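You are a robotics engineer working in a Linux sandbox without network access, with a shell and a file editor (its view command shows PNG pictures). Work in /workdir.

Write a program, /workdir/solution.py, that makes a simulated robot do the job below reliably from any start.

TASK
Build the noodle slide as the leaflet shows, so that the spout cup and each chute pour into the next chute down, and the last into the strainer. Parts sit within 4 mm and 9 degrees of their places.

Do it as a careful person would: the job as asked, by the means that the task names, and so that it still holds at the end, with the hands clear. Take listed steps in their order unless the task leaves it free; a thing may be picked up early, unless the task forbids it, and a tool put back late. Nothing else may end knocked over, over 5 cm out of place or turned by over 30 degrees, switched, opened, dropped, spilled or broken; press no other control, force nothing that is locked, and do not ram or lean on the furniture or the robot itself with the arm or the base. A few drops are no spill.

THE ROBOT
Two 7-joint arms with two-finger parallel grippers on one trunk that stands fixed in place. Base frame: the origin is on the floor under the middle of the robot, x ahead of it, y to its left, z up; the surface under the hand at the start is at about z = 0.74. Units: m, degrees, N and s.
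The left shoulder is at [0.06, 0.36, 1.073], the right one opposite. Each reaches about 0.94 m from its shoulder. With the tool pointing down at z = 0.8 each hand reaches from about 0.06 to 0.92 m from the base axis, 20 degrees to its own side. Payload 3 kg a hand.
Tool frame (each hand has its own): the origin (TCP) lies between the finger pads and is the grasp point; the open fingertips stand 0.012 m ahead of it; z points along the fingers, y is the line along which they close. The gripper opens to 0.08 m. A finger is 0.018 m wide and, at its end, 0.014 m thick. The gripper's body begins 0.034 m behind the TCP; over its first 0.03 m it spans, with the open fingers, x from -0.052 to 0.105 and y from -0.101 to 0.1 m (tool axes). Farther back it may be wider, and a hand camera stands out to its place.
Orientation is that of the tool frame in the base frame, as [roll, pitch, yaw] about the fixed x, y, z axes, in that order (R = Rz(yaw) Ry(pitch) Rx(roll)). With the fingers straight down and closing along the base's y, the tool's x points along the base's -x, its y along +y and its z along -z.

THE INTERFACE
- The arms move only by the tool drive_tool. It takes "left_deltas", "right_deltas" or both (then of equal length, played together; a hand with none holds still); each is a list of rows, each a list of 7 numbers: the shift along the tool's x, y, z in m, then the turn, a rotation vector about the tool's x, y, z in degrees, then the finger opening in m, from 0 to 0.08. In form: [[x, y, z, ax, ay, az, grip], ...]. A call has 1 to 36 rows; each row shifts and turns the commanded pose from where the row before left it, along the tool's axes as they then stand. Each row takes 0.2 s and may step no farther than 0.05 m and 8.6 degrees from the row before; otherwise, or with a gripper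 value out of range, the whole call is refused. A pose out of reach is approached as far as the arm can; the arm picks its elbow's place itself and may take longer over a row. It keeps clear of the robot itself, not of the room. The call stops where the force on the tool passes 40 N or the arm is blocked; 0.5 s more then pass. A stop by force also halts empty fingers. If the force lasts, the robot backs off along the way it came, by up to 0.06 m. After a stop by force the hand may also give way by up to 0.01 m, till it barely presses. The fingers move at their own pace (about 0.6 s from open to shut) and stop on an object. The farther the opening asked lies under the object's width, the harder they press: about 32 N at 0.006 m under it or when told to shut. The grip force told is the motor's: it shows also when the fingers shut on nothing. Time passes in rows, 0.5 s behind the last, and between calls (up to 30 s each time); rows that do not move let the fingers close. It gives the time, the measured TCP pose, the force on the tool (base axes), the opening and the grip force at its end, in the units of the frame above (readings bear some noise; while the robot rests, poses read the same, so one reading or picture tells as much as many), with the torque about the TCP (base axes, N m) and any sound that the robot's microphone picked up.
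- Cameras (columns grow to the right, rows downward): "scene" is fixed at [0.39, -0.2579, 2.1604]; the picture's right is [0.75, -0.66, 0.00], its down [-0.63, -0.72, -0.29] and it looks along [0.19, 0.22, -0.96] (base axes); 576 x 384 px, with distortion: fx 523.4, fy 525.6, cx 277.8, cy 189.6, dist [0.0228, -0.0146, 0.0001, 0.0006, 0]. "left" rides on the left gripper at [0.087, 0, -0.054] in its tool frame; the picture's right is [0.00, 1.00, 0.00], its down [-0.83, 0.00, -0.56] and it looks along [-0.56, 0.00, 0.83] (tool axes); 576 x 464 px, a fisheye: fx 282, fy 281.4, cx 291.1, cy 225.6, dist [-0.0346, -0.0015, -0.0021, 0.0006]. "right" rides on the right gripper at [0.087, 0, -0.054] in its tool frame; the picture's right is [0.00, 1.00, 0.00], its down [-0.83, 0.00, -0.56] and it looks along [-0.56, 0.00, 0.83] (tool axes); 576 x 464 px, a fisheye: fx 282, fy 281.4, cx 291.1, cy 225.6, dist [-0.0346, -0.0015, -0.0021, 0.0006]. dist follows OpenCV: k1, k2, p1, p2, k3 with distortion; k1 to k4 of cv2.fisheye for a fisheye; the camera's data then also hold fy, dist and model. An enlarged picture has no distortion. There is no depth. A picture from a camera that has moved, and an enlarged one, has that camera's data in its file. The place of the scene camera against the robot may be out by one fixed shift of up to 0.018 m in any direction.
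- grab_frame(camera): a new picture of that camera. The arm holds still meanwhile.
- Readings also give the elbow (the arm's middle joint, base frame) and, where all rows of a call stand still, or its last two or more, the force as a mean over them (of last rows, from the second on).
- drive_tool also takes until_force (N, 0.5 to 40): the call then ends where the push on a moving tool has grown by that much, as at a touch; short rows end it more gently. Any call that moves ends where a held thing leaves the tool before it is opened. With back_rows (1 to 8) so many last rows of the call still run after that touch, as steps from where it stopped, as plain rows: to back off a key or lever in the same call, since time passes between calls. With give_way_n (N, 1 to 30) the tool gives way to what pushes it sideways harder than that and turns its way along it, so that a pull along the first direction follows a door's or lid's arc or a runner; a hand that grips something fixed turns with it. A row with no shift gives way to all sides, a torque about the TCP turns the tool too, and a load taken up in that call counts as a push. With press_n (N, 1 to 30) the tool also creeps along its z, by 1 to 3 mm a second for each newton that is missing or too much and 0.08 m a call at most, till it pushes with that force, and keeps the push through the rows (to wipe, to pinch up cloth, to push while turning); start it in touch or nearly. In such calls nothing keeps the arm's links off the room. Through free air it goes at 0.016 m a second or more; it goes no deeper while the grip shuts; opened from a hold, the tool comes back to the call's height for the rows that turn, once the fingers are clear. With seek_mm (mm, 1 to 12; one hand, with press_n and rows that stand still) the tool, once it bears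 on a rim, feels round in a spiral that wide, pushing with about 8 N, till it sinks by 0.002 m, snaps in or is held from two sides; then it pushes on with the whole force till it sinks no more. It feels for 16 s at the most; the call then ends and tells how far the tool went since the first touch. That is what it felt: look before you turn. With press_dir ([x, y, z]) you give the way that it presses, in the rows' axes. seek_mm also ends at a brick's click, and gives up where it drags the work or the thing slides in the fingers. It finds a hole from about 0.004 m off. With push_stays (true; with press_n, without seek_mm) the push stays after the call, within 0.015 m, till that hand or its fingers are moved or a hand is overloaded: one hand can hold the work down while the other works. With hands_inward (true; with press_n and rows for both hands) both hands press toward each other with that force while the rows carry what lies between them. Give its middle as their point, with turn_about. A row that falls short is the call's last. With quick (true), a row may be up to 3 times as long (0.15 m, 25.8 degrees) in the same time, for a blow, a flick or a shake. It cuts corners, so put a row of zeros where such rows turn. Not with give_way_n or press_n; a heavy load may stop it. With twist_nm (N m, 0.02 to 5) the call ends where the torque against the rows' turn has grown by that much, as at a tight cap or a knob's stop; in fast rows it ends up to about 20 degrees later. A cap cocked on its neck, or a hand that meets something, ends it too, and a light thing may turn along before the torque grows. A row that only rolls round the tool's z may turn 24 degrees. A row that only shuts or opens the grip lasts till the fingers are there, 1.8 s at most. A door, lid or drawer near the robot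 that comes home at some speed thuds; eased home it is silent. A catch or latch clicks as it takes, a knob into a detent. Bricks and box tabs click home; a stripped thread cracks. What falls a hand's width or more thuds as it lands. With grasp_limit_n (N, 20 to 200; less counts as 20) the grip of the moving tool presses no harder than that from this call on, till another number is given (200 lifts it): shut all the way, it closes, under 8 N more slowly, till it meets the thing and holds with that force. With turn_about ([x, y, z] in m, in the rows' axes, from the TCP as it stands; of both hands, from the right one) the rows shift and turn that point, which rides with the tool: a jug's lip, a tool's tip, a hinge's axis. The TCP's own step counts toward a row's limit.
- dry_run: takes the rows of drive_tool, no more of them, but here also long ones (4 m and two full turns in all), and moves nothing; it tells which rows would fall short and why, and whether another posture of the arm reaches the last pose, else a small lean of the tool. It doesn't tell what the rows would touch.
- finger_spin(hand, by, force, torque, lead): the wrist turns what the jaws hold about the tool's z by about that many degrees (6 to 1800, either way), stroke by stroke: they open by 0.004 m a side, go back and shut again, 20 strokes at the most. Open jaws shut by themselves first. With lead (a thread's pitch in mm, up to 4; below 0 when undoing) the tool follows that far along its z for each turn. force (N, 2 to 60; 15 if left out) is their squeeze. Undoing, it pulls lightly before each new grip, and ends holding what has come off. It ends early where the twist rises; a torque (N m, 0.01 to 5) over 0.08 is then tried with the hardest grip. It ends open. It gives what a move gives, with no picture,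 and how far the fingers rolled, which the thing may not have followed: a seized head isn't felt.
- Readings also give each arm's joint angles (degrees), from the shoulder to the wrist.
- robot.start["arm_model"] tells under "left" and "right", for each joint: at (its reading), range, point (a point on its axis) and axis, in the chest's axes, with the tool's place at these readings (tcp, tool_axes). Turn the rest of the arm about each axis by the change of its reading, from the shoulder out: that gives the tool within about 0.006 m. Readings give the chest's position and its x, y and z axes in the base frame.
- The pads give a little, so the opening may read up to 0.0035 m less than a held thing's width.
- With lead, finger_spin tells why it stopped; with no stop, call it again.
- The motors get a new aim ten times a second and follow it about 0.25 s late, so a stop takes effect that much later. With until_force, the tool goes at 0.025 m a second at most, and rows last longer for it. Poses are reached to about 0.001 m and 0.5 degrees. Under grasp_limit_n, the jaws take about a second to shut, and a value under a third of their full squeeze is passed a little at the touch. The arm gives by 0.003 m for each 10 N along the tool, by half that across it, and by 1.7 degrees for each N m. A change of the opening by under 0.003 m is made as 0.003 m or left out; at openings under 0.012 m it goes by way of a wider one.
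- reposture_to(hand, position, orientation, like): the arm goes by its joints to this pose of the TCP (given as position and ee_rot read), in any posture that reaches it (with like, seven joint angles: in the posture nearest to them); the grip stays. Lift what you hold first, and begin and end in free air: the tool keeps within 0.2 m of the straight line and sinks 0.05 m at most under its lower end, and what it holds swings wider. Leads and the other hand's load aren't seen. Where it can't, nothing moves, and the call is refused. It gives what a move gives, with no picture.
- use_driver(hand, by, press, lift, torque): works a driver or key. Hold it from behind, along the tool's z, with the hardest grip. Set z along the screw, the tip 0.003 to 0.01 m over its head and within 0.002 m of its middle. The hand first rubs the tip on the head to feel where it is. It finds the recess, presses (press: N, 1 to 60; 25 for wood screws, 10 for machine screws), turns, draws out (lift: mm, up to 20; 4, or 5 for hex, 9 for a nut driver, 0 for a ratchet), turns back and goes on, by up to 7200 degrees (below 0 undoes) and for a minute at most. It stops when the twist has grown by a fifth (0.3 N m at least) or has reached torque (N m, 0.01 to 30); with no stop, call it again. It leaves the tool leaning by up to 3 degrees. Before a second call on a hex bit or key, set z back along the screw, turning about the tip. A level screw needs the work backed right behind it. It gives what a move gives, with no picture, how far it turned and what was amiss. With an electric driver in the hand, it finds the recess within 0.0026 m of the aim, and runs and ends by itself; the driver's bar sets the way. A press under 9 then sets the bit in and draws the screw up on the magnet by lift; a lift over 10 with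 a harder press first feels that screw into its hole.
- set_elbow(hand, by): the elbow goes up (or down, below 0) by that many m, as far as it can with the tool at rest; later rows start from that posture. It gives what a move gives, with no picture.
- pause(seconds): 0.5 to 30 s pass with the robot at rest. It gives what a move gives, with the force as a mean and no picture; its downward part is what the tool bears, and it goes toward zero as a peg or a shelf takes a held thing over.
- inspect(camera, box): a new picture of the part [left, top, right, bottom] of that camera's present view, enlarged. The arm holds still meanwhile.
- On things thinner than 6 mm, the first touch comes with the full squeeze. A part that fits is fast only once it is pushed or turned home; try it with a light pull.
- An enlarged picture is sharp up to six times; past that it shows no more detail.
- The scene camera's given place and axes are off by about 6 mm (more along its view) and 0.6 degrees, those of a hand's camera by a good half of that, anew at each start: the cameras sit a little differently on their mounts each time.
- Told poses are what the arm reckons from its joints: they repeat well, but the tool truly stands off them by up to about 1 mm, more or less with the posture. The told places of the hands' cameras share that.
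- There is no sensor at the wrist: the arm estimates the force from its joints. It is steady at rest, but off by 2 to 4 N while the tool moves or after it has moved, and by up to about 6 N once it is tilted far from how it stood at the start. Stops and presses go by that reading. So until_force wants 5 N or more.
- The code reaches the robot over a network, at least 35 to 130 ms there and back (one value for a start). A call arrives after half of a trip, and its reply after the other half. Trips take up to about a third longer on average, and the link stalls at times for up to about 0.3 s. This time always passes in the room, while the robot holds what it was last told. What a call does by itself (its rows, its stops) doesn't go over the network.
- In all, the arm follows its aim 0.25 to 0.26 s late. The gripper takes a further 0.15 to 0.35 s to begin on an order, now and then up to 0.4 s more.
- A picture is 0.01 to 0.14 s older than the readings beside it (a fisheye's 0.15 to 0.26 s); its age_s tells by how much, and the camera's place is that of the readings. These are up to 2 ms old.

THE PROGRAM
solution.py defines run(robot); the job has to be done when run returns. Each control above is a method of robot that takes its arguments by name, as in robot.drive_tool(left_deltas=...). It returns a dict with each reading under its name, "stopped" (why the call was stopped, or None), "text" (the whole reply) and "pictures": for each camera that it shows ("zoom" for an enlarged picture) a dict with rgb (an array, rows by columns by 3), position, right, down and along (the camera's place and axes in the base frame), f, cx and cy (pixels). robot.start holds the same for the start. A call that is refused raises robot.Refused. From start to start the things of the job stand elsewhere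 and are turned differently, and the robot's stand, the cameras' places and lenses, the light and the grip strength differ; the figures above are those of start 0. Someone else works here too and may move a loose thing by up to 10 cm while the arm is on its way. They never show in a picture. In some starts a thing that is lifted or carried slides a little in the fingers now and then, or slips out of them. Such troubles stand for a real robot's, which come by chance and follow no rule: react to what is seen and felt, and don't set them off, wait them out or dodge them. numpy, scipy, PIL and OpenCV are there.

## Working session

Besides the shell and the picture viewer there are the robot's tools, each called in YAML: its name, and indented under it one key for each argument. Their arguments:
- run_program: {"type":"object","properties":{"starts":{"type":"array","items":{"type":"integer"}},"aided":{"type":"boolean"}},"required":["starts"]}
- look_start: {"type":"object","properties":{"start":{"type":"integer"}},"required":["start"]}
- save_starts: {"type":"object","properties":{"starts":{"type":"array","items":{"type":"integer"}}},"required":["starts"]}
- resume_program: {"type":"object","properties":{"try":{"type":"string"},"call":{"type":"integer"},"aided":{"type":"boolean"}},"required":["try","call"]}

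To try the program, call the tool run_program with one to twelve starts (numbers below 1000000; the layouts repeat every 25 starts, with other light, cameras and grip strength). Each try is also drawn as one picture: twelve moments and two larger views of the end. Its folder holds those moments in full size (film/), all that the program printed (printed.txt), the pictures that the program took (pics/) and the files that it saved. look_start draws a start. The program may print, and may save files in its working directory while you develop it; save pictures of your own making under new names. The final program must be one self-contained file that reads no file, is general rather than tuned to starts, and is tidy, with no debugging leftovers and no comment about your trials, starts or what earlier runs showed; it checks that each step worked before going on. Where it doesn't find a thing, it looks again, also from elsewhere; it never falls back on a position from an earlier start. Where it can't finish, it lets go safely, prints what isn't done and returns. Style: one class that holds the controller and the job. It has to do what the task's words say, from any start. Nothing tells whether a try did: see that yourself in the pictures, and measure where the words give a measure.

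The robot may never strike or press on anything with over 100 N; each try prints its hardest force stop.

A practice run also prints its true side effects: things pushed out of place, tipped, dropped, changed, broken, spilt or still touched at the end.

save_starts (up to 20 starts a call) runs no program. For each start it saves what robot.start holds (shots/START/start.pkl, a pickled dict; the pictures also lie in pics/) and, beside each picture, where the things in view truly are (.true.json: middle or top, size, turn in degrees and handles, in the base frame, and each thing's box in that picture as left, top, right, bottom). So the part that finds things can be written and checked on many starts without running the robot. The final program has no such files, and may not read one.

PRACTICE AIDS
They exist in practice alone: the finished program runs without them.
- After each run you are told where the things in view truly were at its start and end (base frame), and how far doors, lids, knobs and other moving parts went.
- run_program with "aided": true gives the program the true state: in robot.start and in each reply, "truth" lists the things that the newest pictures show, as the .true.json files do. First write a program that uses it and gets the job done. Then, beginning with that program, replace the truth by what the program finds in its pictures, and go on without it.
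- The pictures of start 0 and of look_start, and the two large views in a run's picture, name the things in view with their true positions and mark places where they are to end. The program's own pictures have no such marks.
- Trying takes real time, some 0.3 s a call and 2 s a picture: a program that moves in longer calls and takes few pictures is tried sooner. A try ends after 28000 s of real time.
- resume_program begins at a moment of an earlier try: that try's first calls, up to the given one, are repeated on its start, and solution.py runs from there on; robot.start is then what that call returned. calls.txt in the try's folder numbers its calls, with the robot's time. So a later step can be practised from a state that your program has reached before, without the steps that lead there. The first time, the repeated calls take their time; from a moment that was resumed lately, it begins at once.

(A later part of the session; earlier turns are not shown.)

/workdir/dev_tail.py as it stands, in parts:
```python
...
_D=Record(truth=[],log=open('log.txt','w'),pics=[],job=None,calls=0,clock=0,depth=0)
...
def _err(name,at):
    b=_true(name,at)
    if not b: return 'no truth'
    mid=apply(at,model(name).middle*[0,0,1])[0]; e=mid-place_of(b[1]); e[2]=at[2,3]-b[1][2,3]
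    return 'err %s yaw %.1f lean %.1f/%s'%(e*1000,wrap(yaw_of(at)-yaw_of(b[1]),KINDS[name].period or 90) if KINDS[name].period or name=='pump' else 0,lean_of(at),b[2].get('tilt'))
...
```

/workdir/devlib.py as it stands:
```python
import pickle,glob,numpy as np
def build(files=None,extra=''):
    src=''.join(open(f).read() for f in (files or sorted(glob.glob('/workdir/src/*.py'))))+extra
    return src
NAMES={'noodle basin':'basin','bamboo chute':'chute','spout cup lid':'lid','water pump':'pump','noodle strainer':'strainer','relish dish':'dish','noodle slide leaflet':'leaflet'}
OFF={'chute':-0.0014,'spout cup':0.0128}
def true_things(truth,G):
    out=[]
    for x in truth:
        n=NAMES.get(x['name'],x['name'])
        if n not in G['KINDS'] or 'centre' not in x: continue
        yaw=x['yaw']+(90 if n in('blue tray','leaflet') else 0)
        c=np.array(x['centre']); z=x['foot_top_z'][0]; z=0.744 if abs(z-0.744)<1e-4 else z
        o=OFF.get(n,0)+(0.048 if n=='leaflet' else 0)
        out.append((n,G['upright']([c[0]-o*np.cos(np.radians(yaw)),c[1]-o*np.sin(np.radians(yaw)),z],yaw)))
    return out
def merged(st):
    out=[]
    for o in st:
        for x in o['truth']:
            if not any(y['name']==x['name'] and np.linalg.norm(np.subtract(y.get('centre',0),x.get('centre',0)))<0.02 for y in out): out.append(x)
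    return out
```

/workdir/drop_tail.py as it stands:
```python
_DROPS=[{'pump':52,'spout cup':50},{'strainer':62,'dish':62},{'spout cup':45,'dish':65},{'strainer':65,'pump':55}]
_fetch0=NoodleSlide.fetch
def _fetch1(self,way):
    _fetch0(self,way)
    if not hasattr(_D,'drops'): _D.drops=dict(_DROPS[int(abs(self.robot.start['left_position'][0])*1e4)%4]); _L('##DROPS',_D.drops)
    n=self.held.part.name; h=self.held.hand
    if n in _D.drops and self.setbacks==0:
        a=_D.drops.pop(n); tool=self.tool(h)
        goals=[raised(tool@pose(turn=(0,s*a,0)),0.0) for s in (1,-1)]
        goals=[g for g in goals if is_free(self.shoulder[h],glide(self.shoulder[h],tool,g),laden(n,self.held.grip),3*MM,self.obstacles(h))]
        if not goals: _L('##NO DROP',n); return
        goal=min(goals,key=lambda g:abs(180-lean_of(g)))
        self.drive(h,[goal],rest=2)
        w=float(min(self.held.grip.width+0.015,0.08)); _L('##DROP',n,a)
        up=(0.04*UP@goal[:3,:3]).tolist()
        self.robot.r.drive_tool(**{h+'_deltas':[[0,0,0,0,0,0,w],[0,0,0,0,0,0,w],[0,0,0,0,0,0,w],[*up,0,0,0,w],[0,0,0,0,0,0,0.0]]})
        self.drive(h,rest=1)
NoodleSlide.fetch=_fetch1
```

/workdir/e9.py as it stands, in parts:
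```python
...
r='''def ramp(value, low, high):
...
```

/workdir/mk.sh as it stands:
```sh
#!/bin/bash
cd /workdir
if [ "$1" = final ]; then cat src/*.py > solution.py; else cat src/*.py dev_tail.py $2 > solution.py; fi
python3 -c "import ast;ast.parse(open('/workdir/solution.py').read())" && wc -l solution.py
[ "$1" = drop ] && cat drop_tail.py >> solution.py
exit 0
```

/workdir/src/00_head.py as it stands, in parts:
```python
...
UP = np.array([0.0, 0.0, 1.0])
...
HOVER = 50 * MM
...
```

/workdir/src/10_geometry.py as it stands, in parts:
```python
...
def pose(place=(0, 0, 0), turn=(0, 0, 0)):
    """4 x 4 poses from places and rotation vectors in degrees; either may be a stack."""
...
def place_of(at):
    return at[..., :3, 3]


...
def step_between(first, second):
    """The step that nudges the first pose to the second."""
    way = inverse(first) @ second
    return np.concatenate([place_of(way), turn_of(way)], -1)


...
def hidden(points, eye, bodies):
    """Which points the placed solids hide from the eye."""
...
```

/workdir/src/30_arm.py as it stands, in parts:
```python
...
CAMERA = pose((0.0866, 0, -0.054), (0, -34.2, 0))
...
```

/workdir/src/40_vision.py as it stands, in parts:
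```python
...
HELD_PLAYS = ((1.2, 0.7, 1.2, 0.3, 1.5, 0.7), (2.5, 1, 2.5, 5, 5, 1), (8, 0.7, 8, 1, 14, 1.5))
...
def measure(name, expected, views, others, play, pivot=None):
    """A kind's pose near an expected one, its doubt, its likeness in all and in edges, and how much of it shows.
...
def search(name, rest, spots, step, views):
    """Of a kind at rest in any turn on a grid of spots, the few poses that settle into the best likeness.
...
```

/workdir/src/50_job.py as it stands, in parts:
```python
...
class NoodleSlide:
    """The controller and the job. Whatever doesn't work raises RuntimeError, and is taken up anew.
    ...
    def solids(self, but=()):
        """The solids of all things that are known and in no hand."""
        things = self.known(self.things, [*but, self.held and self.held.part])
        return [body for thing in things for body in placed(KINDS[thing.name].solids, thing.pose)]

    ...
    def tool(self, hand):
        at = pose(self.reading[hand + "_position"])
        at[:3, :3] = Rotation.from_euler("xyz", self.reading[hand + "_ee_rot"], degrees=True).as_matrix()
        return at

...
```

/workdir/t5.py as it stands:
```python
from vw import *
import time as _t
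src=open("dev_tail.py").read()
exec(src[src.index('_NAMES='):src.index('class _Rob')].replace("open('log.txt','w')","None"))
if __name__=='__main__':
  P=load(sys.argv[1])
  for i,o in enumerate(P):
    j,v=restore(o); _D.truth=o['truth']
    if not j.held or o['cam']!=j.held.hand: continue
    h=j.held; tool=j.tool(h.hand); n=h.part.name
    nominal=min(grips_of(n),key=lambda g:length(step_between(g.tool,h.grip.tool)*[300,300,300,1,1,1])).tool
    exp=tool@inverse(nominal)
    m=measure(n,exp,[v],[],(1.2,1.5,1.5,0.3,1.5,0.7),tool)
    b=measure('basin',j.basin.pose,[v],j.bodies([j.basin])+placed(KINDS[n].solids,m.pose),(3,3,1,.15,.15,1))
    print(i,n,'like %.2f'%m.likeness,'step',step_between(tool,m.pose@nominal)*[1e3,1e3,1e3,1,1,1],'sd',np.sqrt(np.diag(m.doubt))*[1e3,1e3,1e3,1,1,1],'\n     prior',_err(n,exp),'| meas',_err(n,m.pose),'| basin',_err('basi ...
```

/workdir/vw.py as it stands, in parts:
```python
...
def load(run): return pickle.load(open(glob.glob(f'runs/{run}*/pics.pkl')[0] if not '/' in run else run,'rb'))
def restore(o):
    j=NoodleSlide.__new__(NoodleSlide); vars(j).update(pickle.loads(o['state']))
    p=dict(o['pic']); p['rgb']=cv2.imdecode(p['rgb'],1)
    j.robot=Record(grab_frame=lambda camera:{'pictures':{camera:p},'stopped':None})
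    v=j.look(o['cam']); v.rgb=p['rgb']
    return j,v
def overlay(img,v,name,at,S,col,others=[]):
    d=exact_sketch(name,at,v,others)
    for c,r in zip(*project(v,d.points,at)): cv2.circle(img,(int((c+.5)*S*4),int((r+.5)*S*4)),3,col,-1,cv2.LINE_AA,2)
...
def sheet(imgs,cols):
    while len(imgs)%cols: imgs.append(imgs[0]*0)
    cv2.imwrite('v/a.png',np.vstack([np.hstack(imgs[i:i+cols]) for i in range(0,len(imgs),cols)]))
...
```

```bash
cd /workdir && grep -n "DROP\|RAISES\|!!\| find \|plan " runs/047_start326/log.txt | sed -n '14,50p' | cut -c1-200; cat t51.py; sed -n 340,430p runs/046_start323/log.txt | cut -c1-190
```

```text
65:  19   37.3   114   find ('lid', ([0.708, -0.258, 0.744], 'err [0.2 0.  0. ] yaw 0.0 lean 0.0/0')) cpu 0.8
69:  19   37.3   116   find ('dish', ([0.591, -0.14, 0.744], 'err [ 0.7 -0.2  0. ] yaw 0.0 lean 0.0/0')) cpu 0.9
73:  19   37.3   117   find ('dish', ([0.62, -0.262, 0.744], 'err [0.2 0.  0. ] yaw 0.0 lean 0.0/0')) cpu 0.7
77:  19   37.3   118   find ('shortest pillar', ([0.746, 0.533, 0.744], 'err [-0.8  1.1  0. ] yaw -8.3 lean 0.0/0')) cpu 1.1
84:  26   87.2   164    !!MOVED noodle basin [-134.    0.    0.] to [0.623, 0.061, 0.756] yaw -91.0 -91.0 tilt 0 foot 0.74 [('right', [0.5139, 0.0628, 0.7727]), ('left', [0.6808, 0.5753, 1.1209])]
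93:  33  101.3   182  plan pump right final=True effort 0.2 tilt 10 open 62/44 along 0 cpu 0.8
99:  38  112.0   193  ##DROPS {'pump': 52, 'spout cup': 50}
101:  39  114.3   196  ##DROP pump 52
102:  40  118.1   200  !!MOVED water pump [-12. -29. -60.] to [0.784, -0.273, 0.766] yaw 159.0 158.0 tilt 89 foot 0.742 [('right', [0.7922, -0.2514, 0.8716]), ('left', [0.681, 0.575, 1.1209])]
119:  47  137.8   222   find ('pump', ([0.795, -0.247, 0.767], 'err [-0.   0.6 25.4] yaw 10.2 lean 90.5/89')) cpu 2.9
121:  47  137.8   226  plan pump right final=False effort 7.7 tilt -60 open 62/44 along 0 cpu 3.4
128:  53  154.8   241   plan pump right final=False effort 6.1 tilt -60 open 62/44 along -0 cpu 2.4
149:  63  180.6   271   find ('pump', ([0.792, -0.232, 0.744], 'err [-0.2 -0.2  0. ] yaw -26.8 lean 0.0/0')) cpu 1.8
151:  63  180.6   272  plan pump right final=True effort 0.3 tilt 10 open 62/44 along 0 cpu 0.4
157:  68  192.5   282   plan pump right final=True effort 0.5 tilt 10 open 62/44 along 0 cpu 0.1
170:  78  205.6   301  plan strainer right final=True effort 0.0 tilt 0 open 80/62 along 0 cpu 0.2
176:  83  215.0   309   plan strainer right final=True effort 0.0 tilt -0 open 80/62 along -0 cpu 0.0
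185:  89  223.5   321  plan dish left final=True effort 0.0 tilt 0 open 61/43 along 0 cpu 0.3
192:  96  240.4   334   plan dish left final=True effort 0.0 tilt 0 open 61/43 along -0 cpu 0.1
202: 103  251.2   348  plan dish right final=True effort 0.0 tilt -10 open 61/43 along 0 cpu 0.1
208: 109  265.3   360   plan dish right final=True effort 0.0 tilt -10 open 61/43 along 0 cpu 0.0
217: 115  273.2   370  plan shortest pillar left final=True effort 0.0 tilt -10 open 30/12 along 0 cpu 0.4
221: 118  280.3   377  fetch RAISES RuntimeError('the grip has to be planned anew')
222: 118  280.3   377  plan shortest pillar left final=True effort 0.8 tilt -10 open 30/12 along 0 cpu 0.4
228: 123  288.4   384   plan shortest pillar left final=True effort 0.4 tilt -10 open 30/12 along 1 cpu 0.3
237: 129  298.5   398  plan chute left final=True effort 0.7 tilt 0 open 64/46 along 0 cpu 0.3
244: 135  310.4   410   plan chute left final=True effort 0.0 tilt 0 open 64/46 along 0 cpu 0.2
255: 141  320.3   429  plan short pillar left final=True effort 0.0 tilt -10 open 30/12 along 0 cpu 0.7
262: 147  331.8   446   plan short pillar left final=True effort 0.0 tilt -10 open 30/12 along 0 cpu 0.3
271: 153  342.4   465  plan chute left final=True effort 0.0 tilt 0 open 64/46 along 0 cpu 0.2
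277: 158  352.9   479   plan chute left final=True effort 0.0 tilt 0 open 64/46 along 0 cpu 0.1
289: 165  365.5   501  plan tall pillar left final=True effort 0.0 tilt 0 open 30/12 along 0 cpu 0.3
295: 170  377.7   517   plan tall pillar left final=True effort 0.0 tilt 0 open 30/12 along 0 cpu 0.2
304: 176  387.5   534  plan chute left final=True effort 0.0 tilt 0 open 64/46 along 0 cpu 0.1
310: 181  397.6   547   plan chute left final=True effort 0.0 tilt 0 open 64/46 along -0 cpu 0.1
321: 187  406.7   564  plan tallest pillar left final=True effort 0.0 tilt 0 open 30/12 along 0 cpu 0.2
325: 189  410.8   568  fetch RAISES RuntimeError('the grip has to be planned anew')
from t5 import *
import vw
P=load('046_start319'); j,v=restore(P[45]); name=sys.argv[1]
# a fallen part at several places and in several directions; other loose parts as in this state
part=[p for p in j.parts if p.name==name][0]; seat=[s for n,s in STEPS if n==name][0]
for p in j.parts:
    if p.seat is not None and (p is part or np.allclose(p.seat[:2,3],seat[:2,3]) and p.seat[2,3]>seat[2,3] or name in('pump','strainer','dish') and p.name not in('pump','strainer','dish')): p.pose=None; p.seat=None
if name!='spout cup': [p for p in j.parts if p.name=='spout cup'][0].pose=None
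j.setbacks=1
for spot in ((0.885,-0.295),(0.72,-0.31),(0.62,-0.3),(0.8,0.3)):
    out=[]; t0=time.time()
    for yaw in range(0,360,45):
        z=j.floor_under(np.array([[*spot,0]]))[0]
        part.pose=upright((*spot,z),yaw)@at_rest(name,KINDS[name].falls[-1]); part.shifts=0
        w=j.plan(part,seat); out.append('-' if not w else 'L' if has_fallen(w.end) else 'S')
    print(name,spot,''.join(out),'%.1fs'%((time.time()-t0)/8),flush=True)
 206  444.2   594  deliver RAISES RuntimeError("the tallest pillar didn't sink into its place")
 209  451.3   606   PIC 53 left
 211  456.4   613   PIC 54 left
 213  460.6   622   PIC 55 left
 213  460.6   623     fit3 basin like 0.24 share 0.33 step [ 0.3  0.7 -0.4  0.  -0.   0.1] err [-2.4  0.4 -0.4] yaw -0.1 lean 0.0/0
 213  460.6   623     fit3 chute like 0.61 share 0.79 step [-1.8 -0.2 -1.   0.2  0.2 -0.1] err [-1.1  0.2 -1. ] yaw -0.2 lean 0.3/0
 213  460.6   623     fit3 chute like 0.43 share 0.98 step [ 0.2 -0.3  0.1  1.2 -0.3 -0.3] err [-1.  -0.   0.1] yaw -0.4 lean 1.2/0
 213  460.6   623     fit3 chute like 0.51 share 1.00 step [ 2.1 -0.2 -0.4 -1.8 -0.1  0.3] err [-1.2 -0.2 -0.4] yaw 0.2 lean 1.8/0
 213  460.6   623     fit3 dish like 0.65 share 1.00 step [-1.9  0.1 -0.2 -0.3 -0.2 -0. ] err [-0.5  0.5 -0.2] yaw 0.0 lean 0.3/0
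 213  460.6   623     fit3 dish like 0.56 share 0.93 step [-2.1 -1.   0.   0.1 -0.1  0. ] err [-1.3  0.1  0. ] yaw 0.0 lean 0.2/0
 213  460.6   624     fit3 pump like 0.53 share 1.00 step [ 0.1 -0.7 -0.5 -0.4  0.6  0. ] err [-2.1  0.3 -0.5] yaw 27.9 lean 0.7/0
 213  460.6   624     fit3 strainer like 0.43 share 0.98 step [ 0.9  1.1 -1.5 -0.2 -0.5  0.2] err [-1.3  0.2 -1.5] yaw 0.0 lean 0.5/0
 213  460.6   624  check_slide  cpu 1.8
 214  468.4   634   plan tallest pillar right final=True effort 1.3 tilt -4 open 30/12 along -1 cpu 0.0
 216  471.7   642   PIC 56 right
 216  471.7   642   check_held err [ 8.6 -2.  -0.9] yaw -0.0 lean 0.8/4 cpu 0.1
 216  471.7   642     fit1 basin like 0.18 share 0.13 step [-0.7 -2.3  0.4 -0.   0.  -0.1] err [-1.2  2.4  0.4] yaw -0.1 lean 0.0/0
 218  475.2   647    drive right 1 {'until_force': 6} [ 767.5 -125.6  936.3] F [-0.6  0.9  0.3] w 0.0109 N 40.9 stop: force []  
 218  475.2   647   lower twist 0 gap -0.6 err [ 9.5 -2.1  0. ] yaw -0.1 lean 0.0/5 cpu 0.0
 219  477.2   649   !!MOVED tallest pillar [-8.  2.  0.] to [0.749, -0.121, 0.845] yaw 166.0 166.0 tilt 0 foot 0.752 [('right', [0.767, -0.1252, 0.986]), ('left', [0.6805, 0.4329, 1.1189])]
 220  477.2   651   PIC 57 right
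 220  477.2   651     fit1 tallest pillar like 0.35 share 0.69 step [10.2 -1.9 -2.7 -0.6  1.9  1.3] err [ 4.9  0.  -2.7] yaw 1.2 lean 2.0/0
 220  477.2   651  deliver RAISES RuntimeError("the tallest pillar isn't where it was")
 223  484.2   657   PIC 58 left
 225  489.3   661   PIC 59 left
 228  500.7   670   PIC 60 right
 228  500.7   671     fit3 basin like 0.16 share 0.36 step [-0.6 -0.6 -0.8 -0.  -0.  -0. ] err [-1.7  0.9 -0.8] yaw -0.1 lean 0.0/0
 228  500.7   671     fit3 chute like 0.54 share 1.00 step [-1.6 -0.3 -0.8  0.1 -0.6 -0.4] err [ 0.1  0.2 -0.8] yaw -0.5 lean 0.6/0
 228  500.7   671     fit3 chute like 0.54 share 0.95 step [ 0.8 -0.3 -0.7  0.6 -0.  -0.1] err [-1.1  0.7 -0.7] yaw -0.2 lean 0.7/0
 228  500.7   671     fit3 chute like 0.47 share 0.93 step [ 1.9  1.1 -0.9 -0.2  0.2  0. ] err [-1.1  0.4 -0.9] yaw -0.1 lean 0.3/0
 228  500.7   671     fit3 dish like 0.41 share 1.00 step [-1.9  0.1 -0.5 -0.3 -0.2  0. ] err [-0.4  0.5 -0.5] yaw 0.0 lean 0.4/0
 228  500.7   671     fit3 dish like 0.51 share 1.00 step [-1.8 -1.5  0.2 -0.2  0.4 -0. ] err [-1.6  0.7  0.2] yaw 0.0 lean 0.4/0
 228  500.7   672     fit3 tallest pillar like 0.42 share 0.99 step [15.8  6.6 -0.4  2.1  0.5  1.6] err [ 0.5 -3.2 -0.4] yaw 1.5 lean 2.1/0
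 231  510.5   678   PIC 61 left
 233  516.6   683   PIC 62 left
 233  516.6   683     fit2 tallest pillar like 0.51 share 1.00 step [20.1  0.3  0.  -0.1 -0.6  0. ] err [-1.1  0.2  0. ] yaw -0.1 lean 0.6/0
 233  516.6   683  check_slide RAISES RuntimeError("the tallest pillar doesn't sit in its place")
 236  527.4   691   PIC 63 right
 238  534.7   697   PIC 64 right
 240  539.3   701   PIC 65 right
 240  539.3   702     fit3 basin like 0.23 share 0.35 step [-2.  -0.1 -0.9  0.  -0.  -0.2] err [-0.4 -0.  -0.9] yaw -0.3 lean 0.0/0
 240  539.3   702     fit3 chute like 0.56 share 0.97 step [ 0.2 -0.7 -0.9 -0.7 -0.4 -0.1] err [ 0.   0.3 -0.9] yaw -0.4 lean 0.8/0
 240  539.3   702     fit3 chute like 0.58 share 0.92 step [ 0.3  0.7 -0.7  1.1  0.2 -0.1] err [-0.1  0.4 -0.7] yaw -0.4 lean 1.1/0
 240  539.3   702     fit3 chute like 0.59 share 0.90 step [ 0.9  0.7 -1.3 -0.4  0.1  0.2] err [-0.   0.  -1.3] yaw -0.0 lean 0.4/0
 240  539.3   702     fit3 dish like 0.61 share 1.00 step [-1.2 -0.1 -0.3 -0.4 -0.2 -0.2] err [ 0.7  0.1 -0.3] yaw 0.0 lean 0.4/0
 240  539.3   703     fit3 dish like 0.54 share 1.00 step [-1.  -1.   0.4 -0.1 -0.  -0.1] err [-0.5  0.   0.4] yaw 0.0 lean 0.1/0
 240  539.3   703     fit3 pump like 0.56 share 1.00 step [ 0.8 -0.1 -0.6  0.1 -0.5  0. ] err [-0.1  0.  -0.6] yaw 27.7 lean 0.5/0
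 240  539.3   703     fit3 strainer like 0.51 share 0.95 step [-0.2  1.2 -0.7  0.3  0.4  0.1] err [ 0.  -0.2 -0.7] yaw 0.0 lean 0.4/0
 240  539.3   703  check_slide  cpu 1.9
 240  539.3   712  plan None cpu 9.4
 240  539.3   712  plan_clearing RAISES RuntimeError('there is no way to bring the tallest pillar to its seat')
 240  539.3   716  plan tallest pillar right final=True effort 1.3 tilt 10 open 30/12 along 0 cpu 4.1
 242  558.9   727   set_elbow {'hand': 'right', 'by': 0.1} None
 243  558.9   728   PIC 66 right
 243  558.9   728     fit1 tallest pillar like 0.56 share 0.98 step [-1.5 -0.1 -0.3  0.   0.   0.3] err [ 0.4 -0.  -0.3] yaw 0.2 lean 0.6/0
 243  558.9   728     exam tallest pillar like 0.56 share 0.98 step [-1.5 -0.1 -0.3  0.   0.   0.3] err [ 0.4 -0.  -0.3] yaw 0.2 lean 0.6/0
 244  562.1   730   drive right 3 {'until_force': 7} [ 749.9 -121.7  937.6] F [-1.6  0.9  1.4] w 0.03 N 0.0 stop: None []  
 246  564.5   733  fetch w 10.9 err [ 0.9  0.1 -0.6] yaw 0.3 lean 0.7/0 cpu 0.2
 246  564.5   733   plan tallest pillar right final=True effort 1.3 tilt 10 open 30/12 along 0 cpu 0.2
 248  569.3   740   PIC 67 right
 248  569.3   740   check_held err [0.1 0.  0.2] yaw -0.2 lean 0.6/1 cpu 0.1
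 248  569.3   740     fit1 basin like 0.35 share 0.35 step [-0.1  0.3 -0.  -0.   0.   0. ] err [-0.4 -0.3 -0. ] yaw -0.2 lean 0.0/0
 250  572.7   743    drive right 1 {'until_force': 6} [ 768.3 -126.1  937.5] F [-0.8  0.6  5.8] w 0.0109 N 41.1 stop: None []  
 250  572.7   743   lower twist 0 gap -0.0 err [ 0.3  0.  -0. ] yaw -0.2 lean 0.0/0 cpu 0.0
 252  575.1   747   PIC 68 right
 252  575.1   747     fit1 tallest pillar like 0.63 share 1.00 step [ 0.3 -0.2  0.  -0.1 -0.1 -0.1] err [ 0.3 -0.7  0. ] yaw -0.3 lean 0.2/0
 252  575.1   747  deliver ==== open 2 cpu 0.7
 252  575.1   747  plan spout cup right final=True effort 0.6 tilt 20 open 72/54 along 0 cpu 0.3
 254  578.8   750   PIC 69 right
 254  578.8   750     fit1 spout cup like 0.56 share 1.00 step [ 0.   0.8 -0.1  0.1  0.  -4.8] err [-0.1 -1.1 -0.1] yaw 1.4 lean 0.1/0
 254  578.8   750     exam spout cup like 0.56 share 1.00 step [ 0.   0.8 -0.1  0.1  0.  -4.8] err [-0.1 -1.1 -0.1] yaw 1.4 lean 0.1/0
 255  582.0   752   drive right 3 {'until_force': 7} [ 871.2 -273.4  798.4] F [-0.3  1.   0.7] w 0.0719 N 0.1 stop: None []  
 257  585.0   755  fetch w 51.8 err [-0.6 -0.1  0. ] yaw 1.6 lean 0.1/0 cpu 0.3
 257  585.0   756   plan spout cup right final=True effort 0.3 tilt 20 open 72/54 along -0 cpu 0.1
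 259  589.1   763   PIC 70 right
 259  589.1   763   check_held err [-1.2  0.2 -0.3] yaw 1.9 lean 0.5/0 cpu 0.1
 259  589.1   763   ##TURN 2
 259  589.1   763     fit1 basin like 0.21 share 0.03 step [-0.   0.1 -0.  -0.  -0.  -0. ] err [-0.5 -0.2 -0. ] yaw -0.3 lean 0.0/0
 259  589.1   763     fit1 tallest pillar like 0.38 share 0.53 step [-0.3 -0.3 -0.1 -0.2  0.2 -0. ] err [ 0.2 -0.7 -0.1] yaw -0.3 lean 0.2/0
 259  589.1   763     fit1 tallest pillar like 0.38 share 0.53 step [-0.3 -0.3 -0.1 -0.2  0.2 -0. ] err [ 0.2 -0.7 -0.1] yaw -0.3 lean 0.2/0
 259  589.1   763   lower RAISES RuntimeError('the way down has to be planned anew')
 259  589.1   763  deliver RAISES RuntimeError('the way down has to be planned anew')
 259  589.1   763   plan spout cup right final=True effort 0.5 tilt 20 open 72/54 along -1 cpu 0.0
 261  592.8   768   set_elbow {'hand': 'right', 'by': 0.1} None
 262  592.8   769   PIC 71 right
 262  592.8   770   check_held err [-1.6 -0.1  0.2] yaw 1.1 lean 0.2/0 cpu 0.1
 262  592.8   770     fit1 basin like 0.16 share 0.04 step [ 3.2  3.4 -0.   0.   0.   2.1] err [-4.4 -2.5 -0. ] yaw 1.8 lean 0.0/0
 262  592.8   770     fit1 tallest pillar like 0.45 share 0.78 step [ 1.5  2.1 -0.4  0.7 -0.6  0.5] err [-0.6  0.1 -0.4] yaw 0.2 lean 0.9/0
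 262  592.8   770     fit1 tallest pillar like 0.45 share 0.78 step [ 1.5  2.1 -0.4  0.7 -0.6  0.5] err [-0.6  0.1 -0.4] yaw 0.2 lean 0.9/0
 262  592.8   770   lower RAISES RuntimeError('the way down has to be planned anew')
 262  592.8   770  deliver RAISES RuntimeError('the way down has to be planned anew')
```

```bash
cd /workdir && sed -n 296,340p runs/046_start323/log.txt | cut -c1-190; grep -n "DROP\|RAISES\|!!\| find \|fit" runs/047_start326/log.txt | tail -42 | cut -c1-200 | grep -v "plan_clearing" | head -30
```

```text
 170  372.0   489   plan tallest pillar left final=False effort 5.0 tilt 0 open 30/12 along -0 cpu 0.7
 172  376.8   495   PIC 46 left
 172  376.8   495   check_held err [-0.6 -0.2  0.3] yaw -0.9 lean 0.6/0 cpu 0.1
 174  379.9   498    drive left 1 {'until_force': 6} [573.5 188.8 928.2] F [-0.3  2.7 -1.6] w 0.0109 N 40.7 stop: force []  
 175  381.3   500    drive left 4 {'press_n': 9} [573.8 188.6 928.1] F [-1.5  2.7  8.4] w 0.0109 N 41.3 stop: None []  
 175  381.3   500   lower twist 0 gap 3.1 err [-1.1  0.3 -3.1] yaw -0.7 lean 0.3/0 cpu 0.0
 176  383.1   502  deliver ==== open 3 cpu 1.0
 176  383.1   502  plan tallest pillar right final=True effort 0.0 tilt 0 open 30/12 along 0 cpu 0.3
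 179  392.2   510   PIC 47 right
 179  392.2   511     fit1 tallest pillar like 0.63 share 1.00 step [-1.8  1.2  0.5  0.1 -0.   0.1] err [ 0.4  1.8 -2.7] yaw -0.6 lean 0.2/0
 179  392.2   511     exam tallest pillar like 0.63 share 1.00 step [-1.9  1.4  0.5  0.2 -0.1  1.5] err [ 0.4  1.9 -2.6] yaw 0.7 lean 0.2/0
 180  395.4   512   drive right 3 {'until_force': 7} [574.7 190.3 927.8] F [-0.9 -0.1  1.6] w 0.0297 N 0.0 stop: None []  
 182  397.8   515  fetch w 11.2 err [ 0.1  1.2 -0.1] yaw 0.7 lean 0.1/0 cpu 0.2
 182  397.8   515   plan tallest pillar right final=True effort 0.0 tilt 0 open 30/12 along -0 cpu 0.4
 184  403.8   523   PIC 48 right
 184  403.8   523   check_held err [ 5.7 -1.1  0.9] yaw 0.5 lean 2.9/0 cpu 0.1
 184  403.8   523     fit1 basin like 0.25 share 0.14 step [ 0.6 -2.4  0.4  0.   0.   0.4] err [-0.1  2.7  0.4] yaw 0.0 lean 0.0/0
 186  406.6   526    drive right 1 {'until_force': 6} [ 769.3 -122.8  951.2] F [0.  0.9 1.9] w 0.0109 N 40.8 stop: force []  
 187  407.6   528    drive right 2 {'press_n': 7} [ 769.6 -122.7  951.1] F [-0.5  0.   5.2] w 0.0109 N 41.4 stop: None []  
 188  408.7   530    drive right 2 {'press_n': 7} [ 769.6 -122.7  951.2] F [-1.1  0.6  5.7] w 0.0109 N 41.2 stop: None []  
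 189  409.7   532    drive right 2 {'press_n': 7} [ 769.3 -122.9  951.2] F [-1.9  0.7  7.8] w 0.0109 N 40.4 stop: None []  
 190  410.9   534   lower RAISES RuntimeError("the tallest pillar didn't sink into its place")
 190  410.9   534  deliver RAISES RuntimeError("the tallest pillar didn't sink into its place")
 193  417.9   544   PIC 49 left
 195  422.9   553   PIC 50 left
 197  427.1   560   PIC 51 left
 197  427.1   561     fit3 basin like 0.25 share 0.32 step [ 1.9 -0.3  0.1  0.   0.   0.2] err [-1.9  1.   0.1] yaw -0.2 lean 0.0/0
 197  427.1   561     fit3 chute like 0.54 share 0.83 step [-1.7  0.7 -0.9  0.5  0.2 -0. ] err [-1.   0.  -0.9] yaw -0.2 lean 0.5/0
 197  427.1   561     fit3 chute like 0.47 share 0.98 step [ 0.2 -0.1  0.1  1.4  0.4 -0.1] err [-0.6  1.   0.1] yaw -0.2 lean 1.4/0
 197  427.1   561     fit3 chute like 0.56 share 0.98 step [ 1.6 -0.8 -0.4 -1.7  0.   0.4] err [-1.3 -0.  -0.4] yaw 0.2 lean 1.7/0
 197  427.1   561     fit3 dish like 0.64 share 1.00 step [-1.4  0.4 -0.1  0.1 -0.4  0.1] err [-0.4  0.8 -0.1] yaw 0.0 lean 0.5/0
 197  427.1   561     fit3 dish like 0.58 share 1.00 step [-1.8 -0.4  0.4  0.2 -0.  -0.1] err [-1.3  0.3  0.4] yaw 0.0 lean 0.2/0
 197  427.1   561     fit3 pump like 0.51 share 1.00 step [-0.2  0.2 -0.2  0.5  0.6  0.1] err [-2.   1.2 -0.2] yaw 27.9 lean 0.7/0
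 197  427.1   562     fit3 strainer like 0.46 share 0.97 step [ 0.7  0.6 -0.9 -0.1 -0.5 -0.1] err [-1.1  0.2 -0.9] yaw 0.0 lean 0.5/0
 197  427.1   562  check_slide  cpu 2.1
 198  433.7   572   plan tallest pillar right final=True effort 0.4 tilt -3 open 30/12 along -0 cpu 0.1
 200  437.0   579   PIC 52 right
 200  437.0   579   check_held err [ 7.  -1.2 -0.4] yaw 0.1 lean 0.7/3 cpu 0.1
 200  437.0   580     fit1 basin like 0.19 share 0.13 step [ 0.4 -2.9  0.5 -0.   0.  -0.3] err [-1.6  3.9  0.5] yaw -0.5 lean 0.0/0
 202  439.9   584    drive right 1 {'until_force': 6} [ 767.5 -125.   951.2] F [-0.1  0.5  1.3] w 0.0109 N 40.9 stop: force []  
 203  440.9   587    drive right 2 {'press_n': 7} [ 768.  -124.6  951.1] F [-1.2  0.8  5.5] w 0.0109 N 40.8 stop: None []  
 204  441.9   589    drive right 2 {'press_n': 7} [ 767.9 -124.5  951.3] F [-1.1  0.   6.7] w 0.0109 N 40.6 stop: None []  
 205  442.9   592    drive right 2 {'press_n': 7} [ 768.  -125.   951.3] F [-1.6  1.1  6.9] w 0.0109 N 41.3 stop: None []  
 206  444.2   594   lower RAISES RuntimeError("the tallest pillar didn't sink into its place")
 206  444.2   594  deliver RAISES RuntimeError("the tallest pillar didn't sink into its place")
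363: 215  470.5   628      fit2 spout cup like 0.17 share 1.00 step [-0.5  0.2  0.3 -0.2  0.3 -0.4] err [-0.   0.3 55.7] yaw -133.5 lean 89.4/63
364: 215  470.5   628      fit2 spout cup like 0.18 share 1.00 step [-0.1 -1.3  1.  -1.9 -0.2 -0.1] err [ 0.1  0.5 55.6] yaw -131.7 lean 89.7/63
365: 215  470.5   628      fit2 spout cup like 0.14 share 1.00 step [-1.4 -2.1  0.6 -0.4  0.5  1.3] err [-3.3  5.  52.8] yaw 116.7 lean 78.8/63
366: 215  470.5   629      fit2 spout cup like 0.13 share 1.00 step [-0.6  0.9  0.3 -0.1 -0.8 -0.1] err [ 27.6 -16.6  51. ] yaw -85.7 lean 79.7/63
367: 215  470.5   629      fit2 spout cup like 0.15 share 1.00 step [ 1.4 -2.2  0.1 -1.2 -1.3  0.8] err [15.3 -6.5 50.2] yaw -61.9 lean 84.5/63
368: 215  470.5   629      fit2 spout cup like 0.15 share 1.00 step [ 1.1 -0.5  0.3  1.  -1.1  0.6] err [16.4 -5.8 47.4] yaw -57.4 lean 83.0/63
369: 215  470.5   629      fit2 spout cup like 0.10 share 1.00 step [-1.   1.7  1.1  1.3 -1.1 -0.3] err [ 14.8 -13.   53.5] yaw 55.5 lean 85.9/63
370: 215  470.5   629      fit2 spout cup like 0.15 share 1.00 step [ 2.6  1.5  1.3  1.5 -2.8 -0. ] err [ 4.2 -6.3 61.6] yaw 20.7 lean 94.8/63
371: 215  470.5   629      fit2 spout cup like 0.10 share 1.00 step [ 0.2 -3.5 -0.4 -7.  -0.2  2.7] err [ 2.8 -4.6 66. ] yaw 31.2 lean 102.9/63
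372: 215  470.5   629      fit2 spout cup like 0.04 share 0.96 step [ 1.2 -7.8  0.4  0.   0.   1.5] err [-26.1  12.   28.4] yaw -1.8 lean 0.0/63
373: 215  470.5   629      fit2 spout cup like 0.07 share 1.00 step [-3.8  1.8  0.1 -0.  -0.  -3.3] err [ 2.3 13.  28.1] yaw 173.3 lean 0.0/63
374: 215  470.5   630      fit2 spout cup like 0.07 share 1.00 step [-0.6  4.4  0.4  0.  -0.  -1. ] err [ 0.4  5.9 28.4] yaw -10.4 lean 0.0/63
375: 215  470.5   630      fit2 spout cup like 0.01 share 1.00 step [-2.1 -1.9  0.3 -0.  -0.   4.8] err [26.6 -4.4 28.3] yaw 175.3 lean 0.0/63
376: 215  470.5   630      fit2 spout cup like 0.07 share 1.00 step [ 1.4 -3.7 -0.3  0.  -0.  -0.3] err [ 8.5 -1.6 27.7] yaw 130.1 lean 0.0/63
377: 215  470.5   630      fit2 spout cup like 0.01 share 1.00 step [-3.8 -0.5 -0.4 -0.  -0.  -0.7] err [-10.2  19.1  27.6] yaw -50.2 lean 0.0/63
378: 215  470.5   630   find ('spout cup', ([0.899, -0.213, 0.755], 'err [ 2.5  0.7 42.7] yaw 130.5 lean 64.1/63')) cpu 6.1
```

```bash
cd /workdir && cat t5.py | head -40; cat vw.py | head -30; ls t4*.py; sed -n 1,40p t45.py
```

```text
from vw import *
import time as _t
src=open("dev_tail.py").read()
exec(src[src.index('_NAMES='):src.index('class _Rob')].replace("open('log.txt','w')","None"))
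if __name__=='__main__':
  P=load(sys.argv[1])
  for i,o in enumerate(P):
    j,v=restore(o); _D.truth=o['truth']
    if not j.held or o['cam']!=j.held.hand: continue
    h=j.held; tool=j.tool(h.hand); n=h.part.name
    nominal=min(grips_of(n),key=lambda g:length(step_between(g.tool,h.grip.tool)*[300,300,300,1,1,1])).tool
    exp=tool@inverse(nominal)
    m=measure(n,exp,[v],[],(1.2,1.5,1.5,0.3,1.5,0.7),tool)
    b=measure('basin',j.basin.pose,[v],j.bodies([j.basin])+placed(KINDS[n].solids,m.pose),(3,3,1,.15,.15,1))
    print(i,n,'like %.2f'%m.likeness,'step',step_between(tool,m.pose@nominal)*[1e3,1e3,1e3,1,1,1],'sd',np.sqrt(np.diag(m.doubt))*[1e3,1e3,1e3,1,1,1],'\n     prior',_err(n,exp),'| meas',_err(n,m.pose),'| basin',_err('basin',b.pose))
from devlib import *
import sys,time
exec(build())
np.set_printoptions(precision=2,suppress=True,linewidth=200)
def load(run): return pickle.load(open(glob.glob(f'runs/{run}*/pics.pkl')[0] if not '/' in run else run,'rb'))
def restore(o):
    j=NoodleSlide.__new__(NoodleSlide); vars(j).update(pickle.loads(o['state']))
    p=dict(o['pic']); p['rgb']=cv2.imdecode(p['rgb'],1)
    j.robot=Record(grab_frame=lambda camera:{'pictures':{camera:p},'stopped':None})
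    v=j.look(o['cam']); v.rgb=p['rgb']
    return j,v
def overlay(img,v,name,at,S,col,others=[]):
    d=exact_sketch(name,at,v,others)
    for c,r in zip(*project(v,d.points,at)): cv2.circle(img,(int((c+.5)*S*4),int((r+.5)*S*4)),3,col,-1,cv2.LINE_AA,2)
def draw(o,S=2,names=None,box=None):
    j,v=restore(o)
    img=cv2.resize(v.rgb[...,::-1].copy(),None,fx=S,fy=S,interpolation=cv2.INTER_CUBIC)
    for t in j.things:
        at=t.pose
        if j.held and t is j.held.part: at=j.tool(j.held.hand)@inverse(j.held.grip.tool)
        if names is None or t.name in names: overlay(img,v,t.name,at,S,(0,0,255) if j.held and t is j.held.part else (255,0,255),j.solids([t]))
    if box: img=img[box[1]*S:box[3]*S,box[0]*S:box[2]*S]
    cv2.putText(img,str(o['call']),(5,20),0,0.7,(0,255,255),2)
    return img
def sheet(imgs,cols):
    while len(imgs)%cols: imgs.append(imgs[0]*0)
    cv2.imwrite('v/a.png',np.vstack([np.hstack(imgs[i:i+cols]) for i in range(0,len(imgs),cols)]))
if __name__=='__main__':
    P=load(sys.argv[1]); idx=[int(i) for i in sys.argv[2].split()]
    S=int(sys.argv[3]); cols=int(sys.argv[4]); box=eval(sys.argv[5]) if len(sys.argv)>5 else None
t4.py
t40.py
t41.py
t42.py
t43.py
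t44.py
t45.py
t46.py
t47.py
t48.py
t49.py
from t5 import *
import vw
from t5 import _D,_true,_err
C=pickle.load(open('C.pkl','rb')); kind=sys.argv[1]; R=[]
def by_mark(name,at,views):
    turned=at@upright(yaw=np.arange(-15,15.1,1))
    return turned[np.argmax(rough_likeness(name,turned,views,1.2*MM,mark=True))]
for f,k,o in [c for c in C if c[1]==kind][::1 if kind=='held' else 3]:
    j,v=restore(o); _D.truth=o['truth']; p=[p for p in j.parts if p.name=='spout cup'][0]; n=p.name
    t=_true(n,p.pose)
    if not t: continue
    t=t[1]; true=p.pose@upright(yaw=wrap(yaw_of(t)-yaw_of(p.pose))); others=j.solids([p]); row=[]
    for d in (0,-6,9):
        at=true@upright(yaw=d); play,piv=(HELD_PLAYS[0],v.tool) if kind=='held' else (SEATED_PLAYS[0],None)
        a=measure(n,at,[v],others,play,piv) if kind=='held' else best_fit(n,at,[v],others,SEATED_PLAYS)
        b=measure(n,by_mark(n,a.pose,[v]),[v],others,play,piv)
        row+=[wrap(yaw_of(a.pose)-yaw_of(t)),wrap(yaw_of(b.pose)-yaw_of(t)),b.in_edges/a.in_edges,b.likeness/a.likeness]
    R.append(row)
np.save('R_%s.npy'%kind,R)
```

```bash
cd /workdir && ./mk.sh >/dev/null && cat > t52.py <<'E'
from t5 import *
import vw; from t5 import _D,_true,_err
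P=load('046_start323'); imgs=[]
for i in (48,52,56):
    j,v=restore(P[i]); _D.truth=P[i]['truth']; p=j.held.part
    fits=[measure(p.name,p.pose,[v],j.solids(),play,v.tool) for play in HELD_PLAYS]
    print(i,'prior',_err(p.name,p.pose))
    for f in fits: print('   %.2f %.2f'%(f.in_edges,f.likeness),step_between(p.pose@j.held.grip.tool,f.pose@j.held.grip.tool)*[1e3,1e3,1e3,1,1,1],np.sqrt(np.diag(f.doubt))*[1e3,1e3,1e3,1,1,1],_err(p.name,f.pose))
    img=cv2.resize(v.rgb[...,::-1].copy(),None,fx=3,fy=3,interpolation=cv2.INTER_CUBIC); raw=img.copy()
    overlay(img,v,p.name,fits[1].pose,3,(0,0,255))
    imgs+= [raw[150:900,700:1050],img[150:900,700:1050]]
sheet(imgs,6)
E
python3 t52.py
```

```text
48 prior err [ 1.44 -0.13  1.1 ] yaw 0.5 lean 0.3/0
   0.52 0.35 [ 0.28  0.35  0.46  0.13 -2.9  -0.01] [0.73 0.19 0.93 0.15 0.78 0.7 ] err [ 5.68 -1.07  0.87] yaw 0.5 lean 2.9/0
   0.45 0.31 [  1.14   0.44   1.13  -0.98 -11.39   0.03] [1.04 0.22 1.81 0.13 0.66 1.  ] err [18.28 -2.43  3.57] yaw 0.4 lean 11.4/0
   0.46 0.31 [  1.64   0.37   1.02  -1.   -11.81   0.03] [1.56 0.2  3.   0.11 0.6  1.48] err [18.43 -2.49  3.95] yaw 0.4 lean 11.8/0
52 prior err [ 6.13 -0.9  -0.05] yaw 0.1 lean 0.1/3
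   0.53 0.39 [ 0.3  -0.02  0.41  0.02 -0.79  0.02] [0.77 0.2  0.88 0.19 0.91 0.7 ] err [ 7.04 -1.18 -0.44] yaw 0.1 lean 0.7/3
   0.40 0.33 [  1.86   0.19   1.79   2.13 -15.57  -0.  ] [1.   0.24 1.89 0.19 0.24 0.99] err [27.37 -9.42  4.92] yaw 0.5 lean 15.6/3
   0.24 0.19 [  3.74   0.34  -0.2   -1.04 -15.82   0.07] [1.62 0.31 3.13 0.24 0.27 1.48] err [27.26 -4.14  7.15] yaw -0.2 lean 15.8/3
56 prior err [ 7.39 -1.65 -0.74] yaw -0.0 lean 0.2/4
   0.52 0.36 [ 0.06  0.04  0.15  0.03 -0.85  0.01] [0.75 0.18 0.9  0.16 0.78 0.69] err [ 8.65 -1.97 -0.88] yaw -0.0 lean 0.8/4
   0.35 0.25 [ 0.63 -0.32  0.7  -1.7  -9.78 -0.  ] [1.09 0.27 1.81 0.21 0.24 1.  ] err [22.49 -2.97  1.25] yaw -0.3 lean 9.9/4
   0.14 0.11 [  0.9    0.17   1.73  -0.4  -15.58   0.03] [1.8  0.34 3.24 0.29 0.37 1.48] err [30.61 -6.65  4.17] yaw -0.2 lean 15.6/4
```

View /workdir/v/a.png

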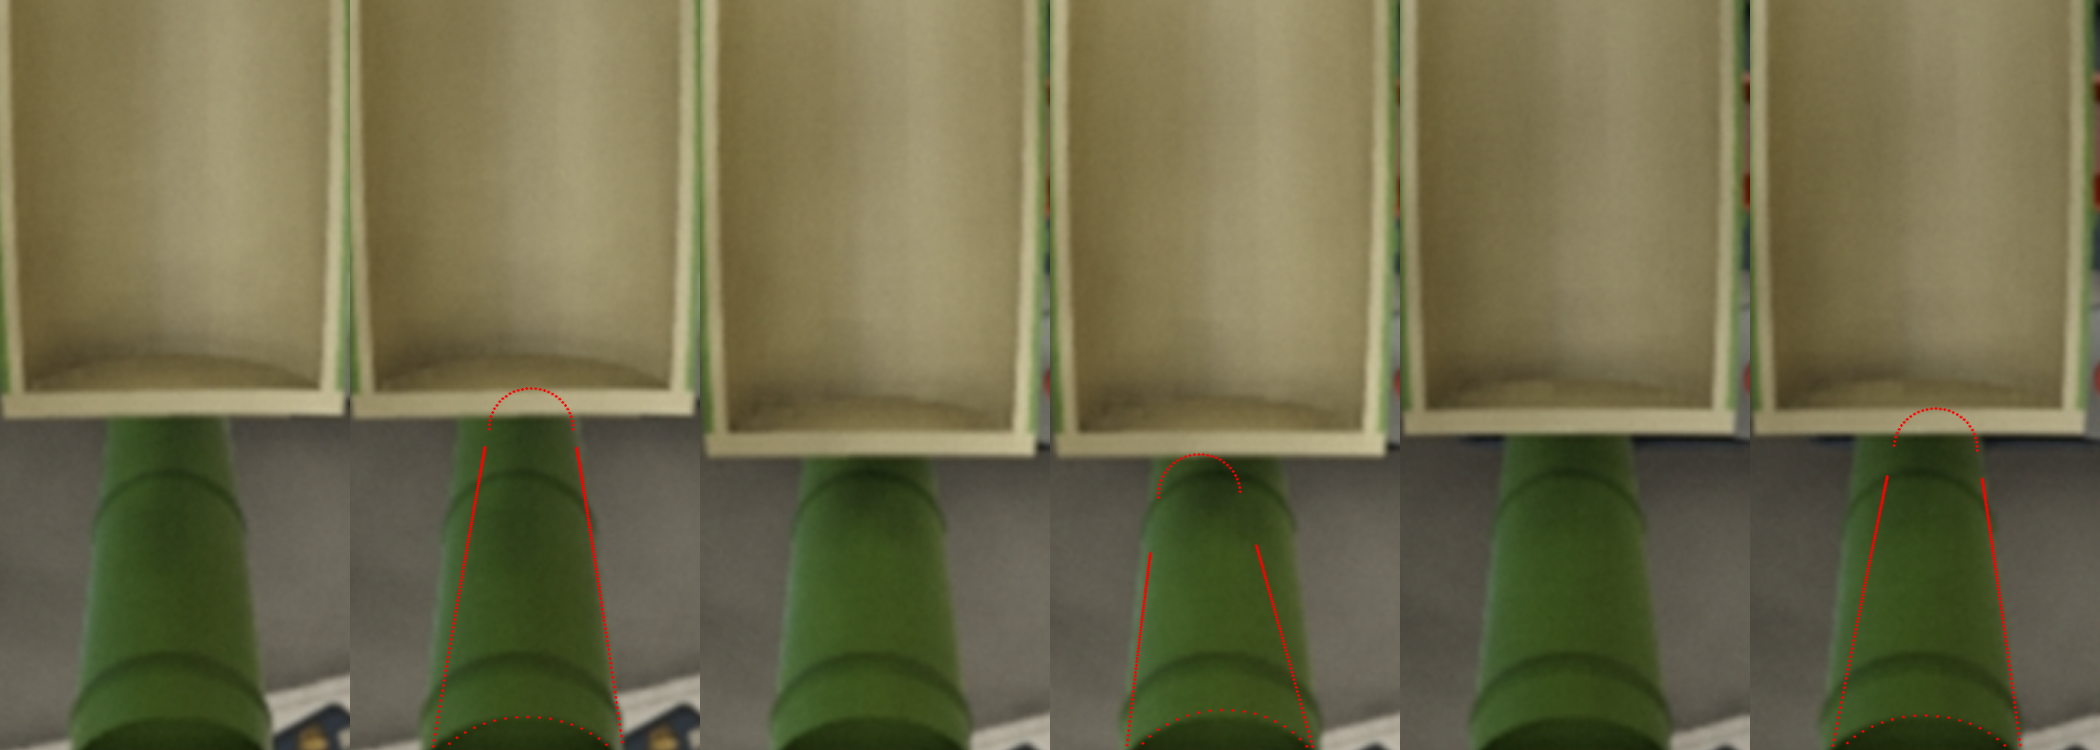

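```bash
cd /workdir && cat > t53.py <<'E'
from t5 import *
import glob,re,vw; from t5 import _D,_true,_err
rows=[]
for f in sorted(glob.glob('runs/04[0-7]*/pics.pkl')):
    try: P=load(f)
    except Exception: continue
    for i,o in enumerate(P):
        st=pickle.loads(o['state'])
        if not st['held'] or st['held'].hand!=o['cam']: continue
        j=NoodleSlide.__new__(NoodleSlide); vars(j).update(st); p=j.held.part
        eye=place_of(j.tool(o['cam'])@CAMERA)
        hid=hidden(np.array([place_of(p.pose),place_of(p.pose)-HOVER*UP]),eye,j.solids([j.basin]))
        rows.append((f[5:17],i,p.name,hid[0],hid[1]))
import collections
c=collections.Counter((r[2],bool(r[3]),bool(r[4])) for r in rows)
for k in sorted(c): print(k,c[k])
print([r[:3] for r in rows if r[3]])
E
python3 t53.py; grep -h "check_held err" runs/04[0-7]*/log.txt | python3 -c "
import sys,re,numpy as np
E=[np.array(re.search(r'\[(.*?)\]',l)[1].split(),float) for l in sys.stdin]
d=np.array([np.hypot(*e[:2]) for e in E]); print(len(d),np.percentile(d,[50,90,99]),np.sort(d)[-10:])"; grep -c "didn't sink" runs/04[0-7]*/printed.txt | grep -v ":0"
```

```text
('chute', False, False) 3
('chute', False, True) 105
('dish', False, False) 71
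('lid', False, False) 33
('pump', False, False) 40
('short pillar', False, False) 35
('shortest pillar', False, False) 35
('spout cup', False, False) 11
('spout cup', False, True) 38
('strainer', False, False) 36
('tall pillar', False, False) 39
('tallest pillar', False, False) 63
('tallest pillar', True, True) 7
[('043_start218', 43, 'tallest pillar'), ('043_start235', 49, 'tallest pillar'), ('043_start260', 49, 'tallest pillar'), ('043_start260', 57, 'tallest pillar'), ('046_start323', 48, 'tallest pillar'), ('046_start323', 52, 'tallest pillar'), ('046_start323', 56, 'tallest pillar')]
397 [0.67082039 1.34904329 3.02798892] [2.60192237 2.64007576 2.9        2.90172363 2.92061637 3.00832179
 3.5        5.80517011 7.10211236 8.82949602]
runs/042_start206/printed.txt:1
runs/042_start218/printed.txt:2
runs/043_start218/printed.txt:1
runs/043_start260/printed.txt:1
runs/046_start315/printed.txt:1
runs/046_start323/printed.txt:1
```

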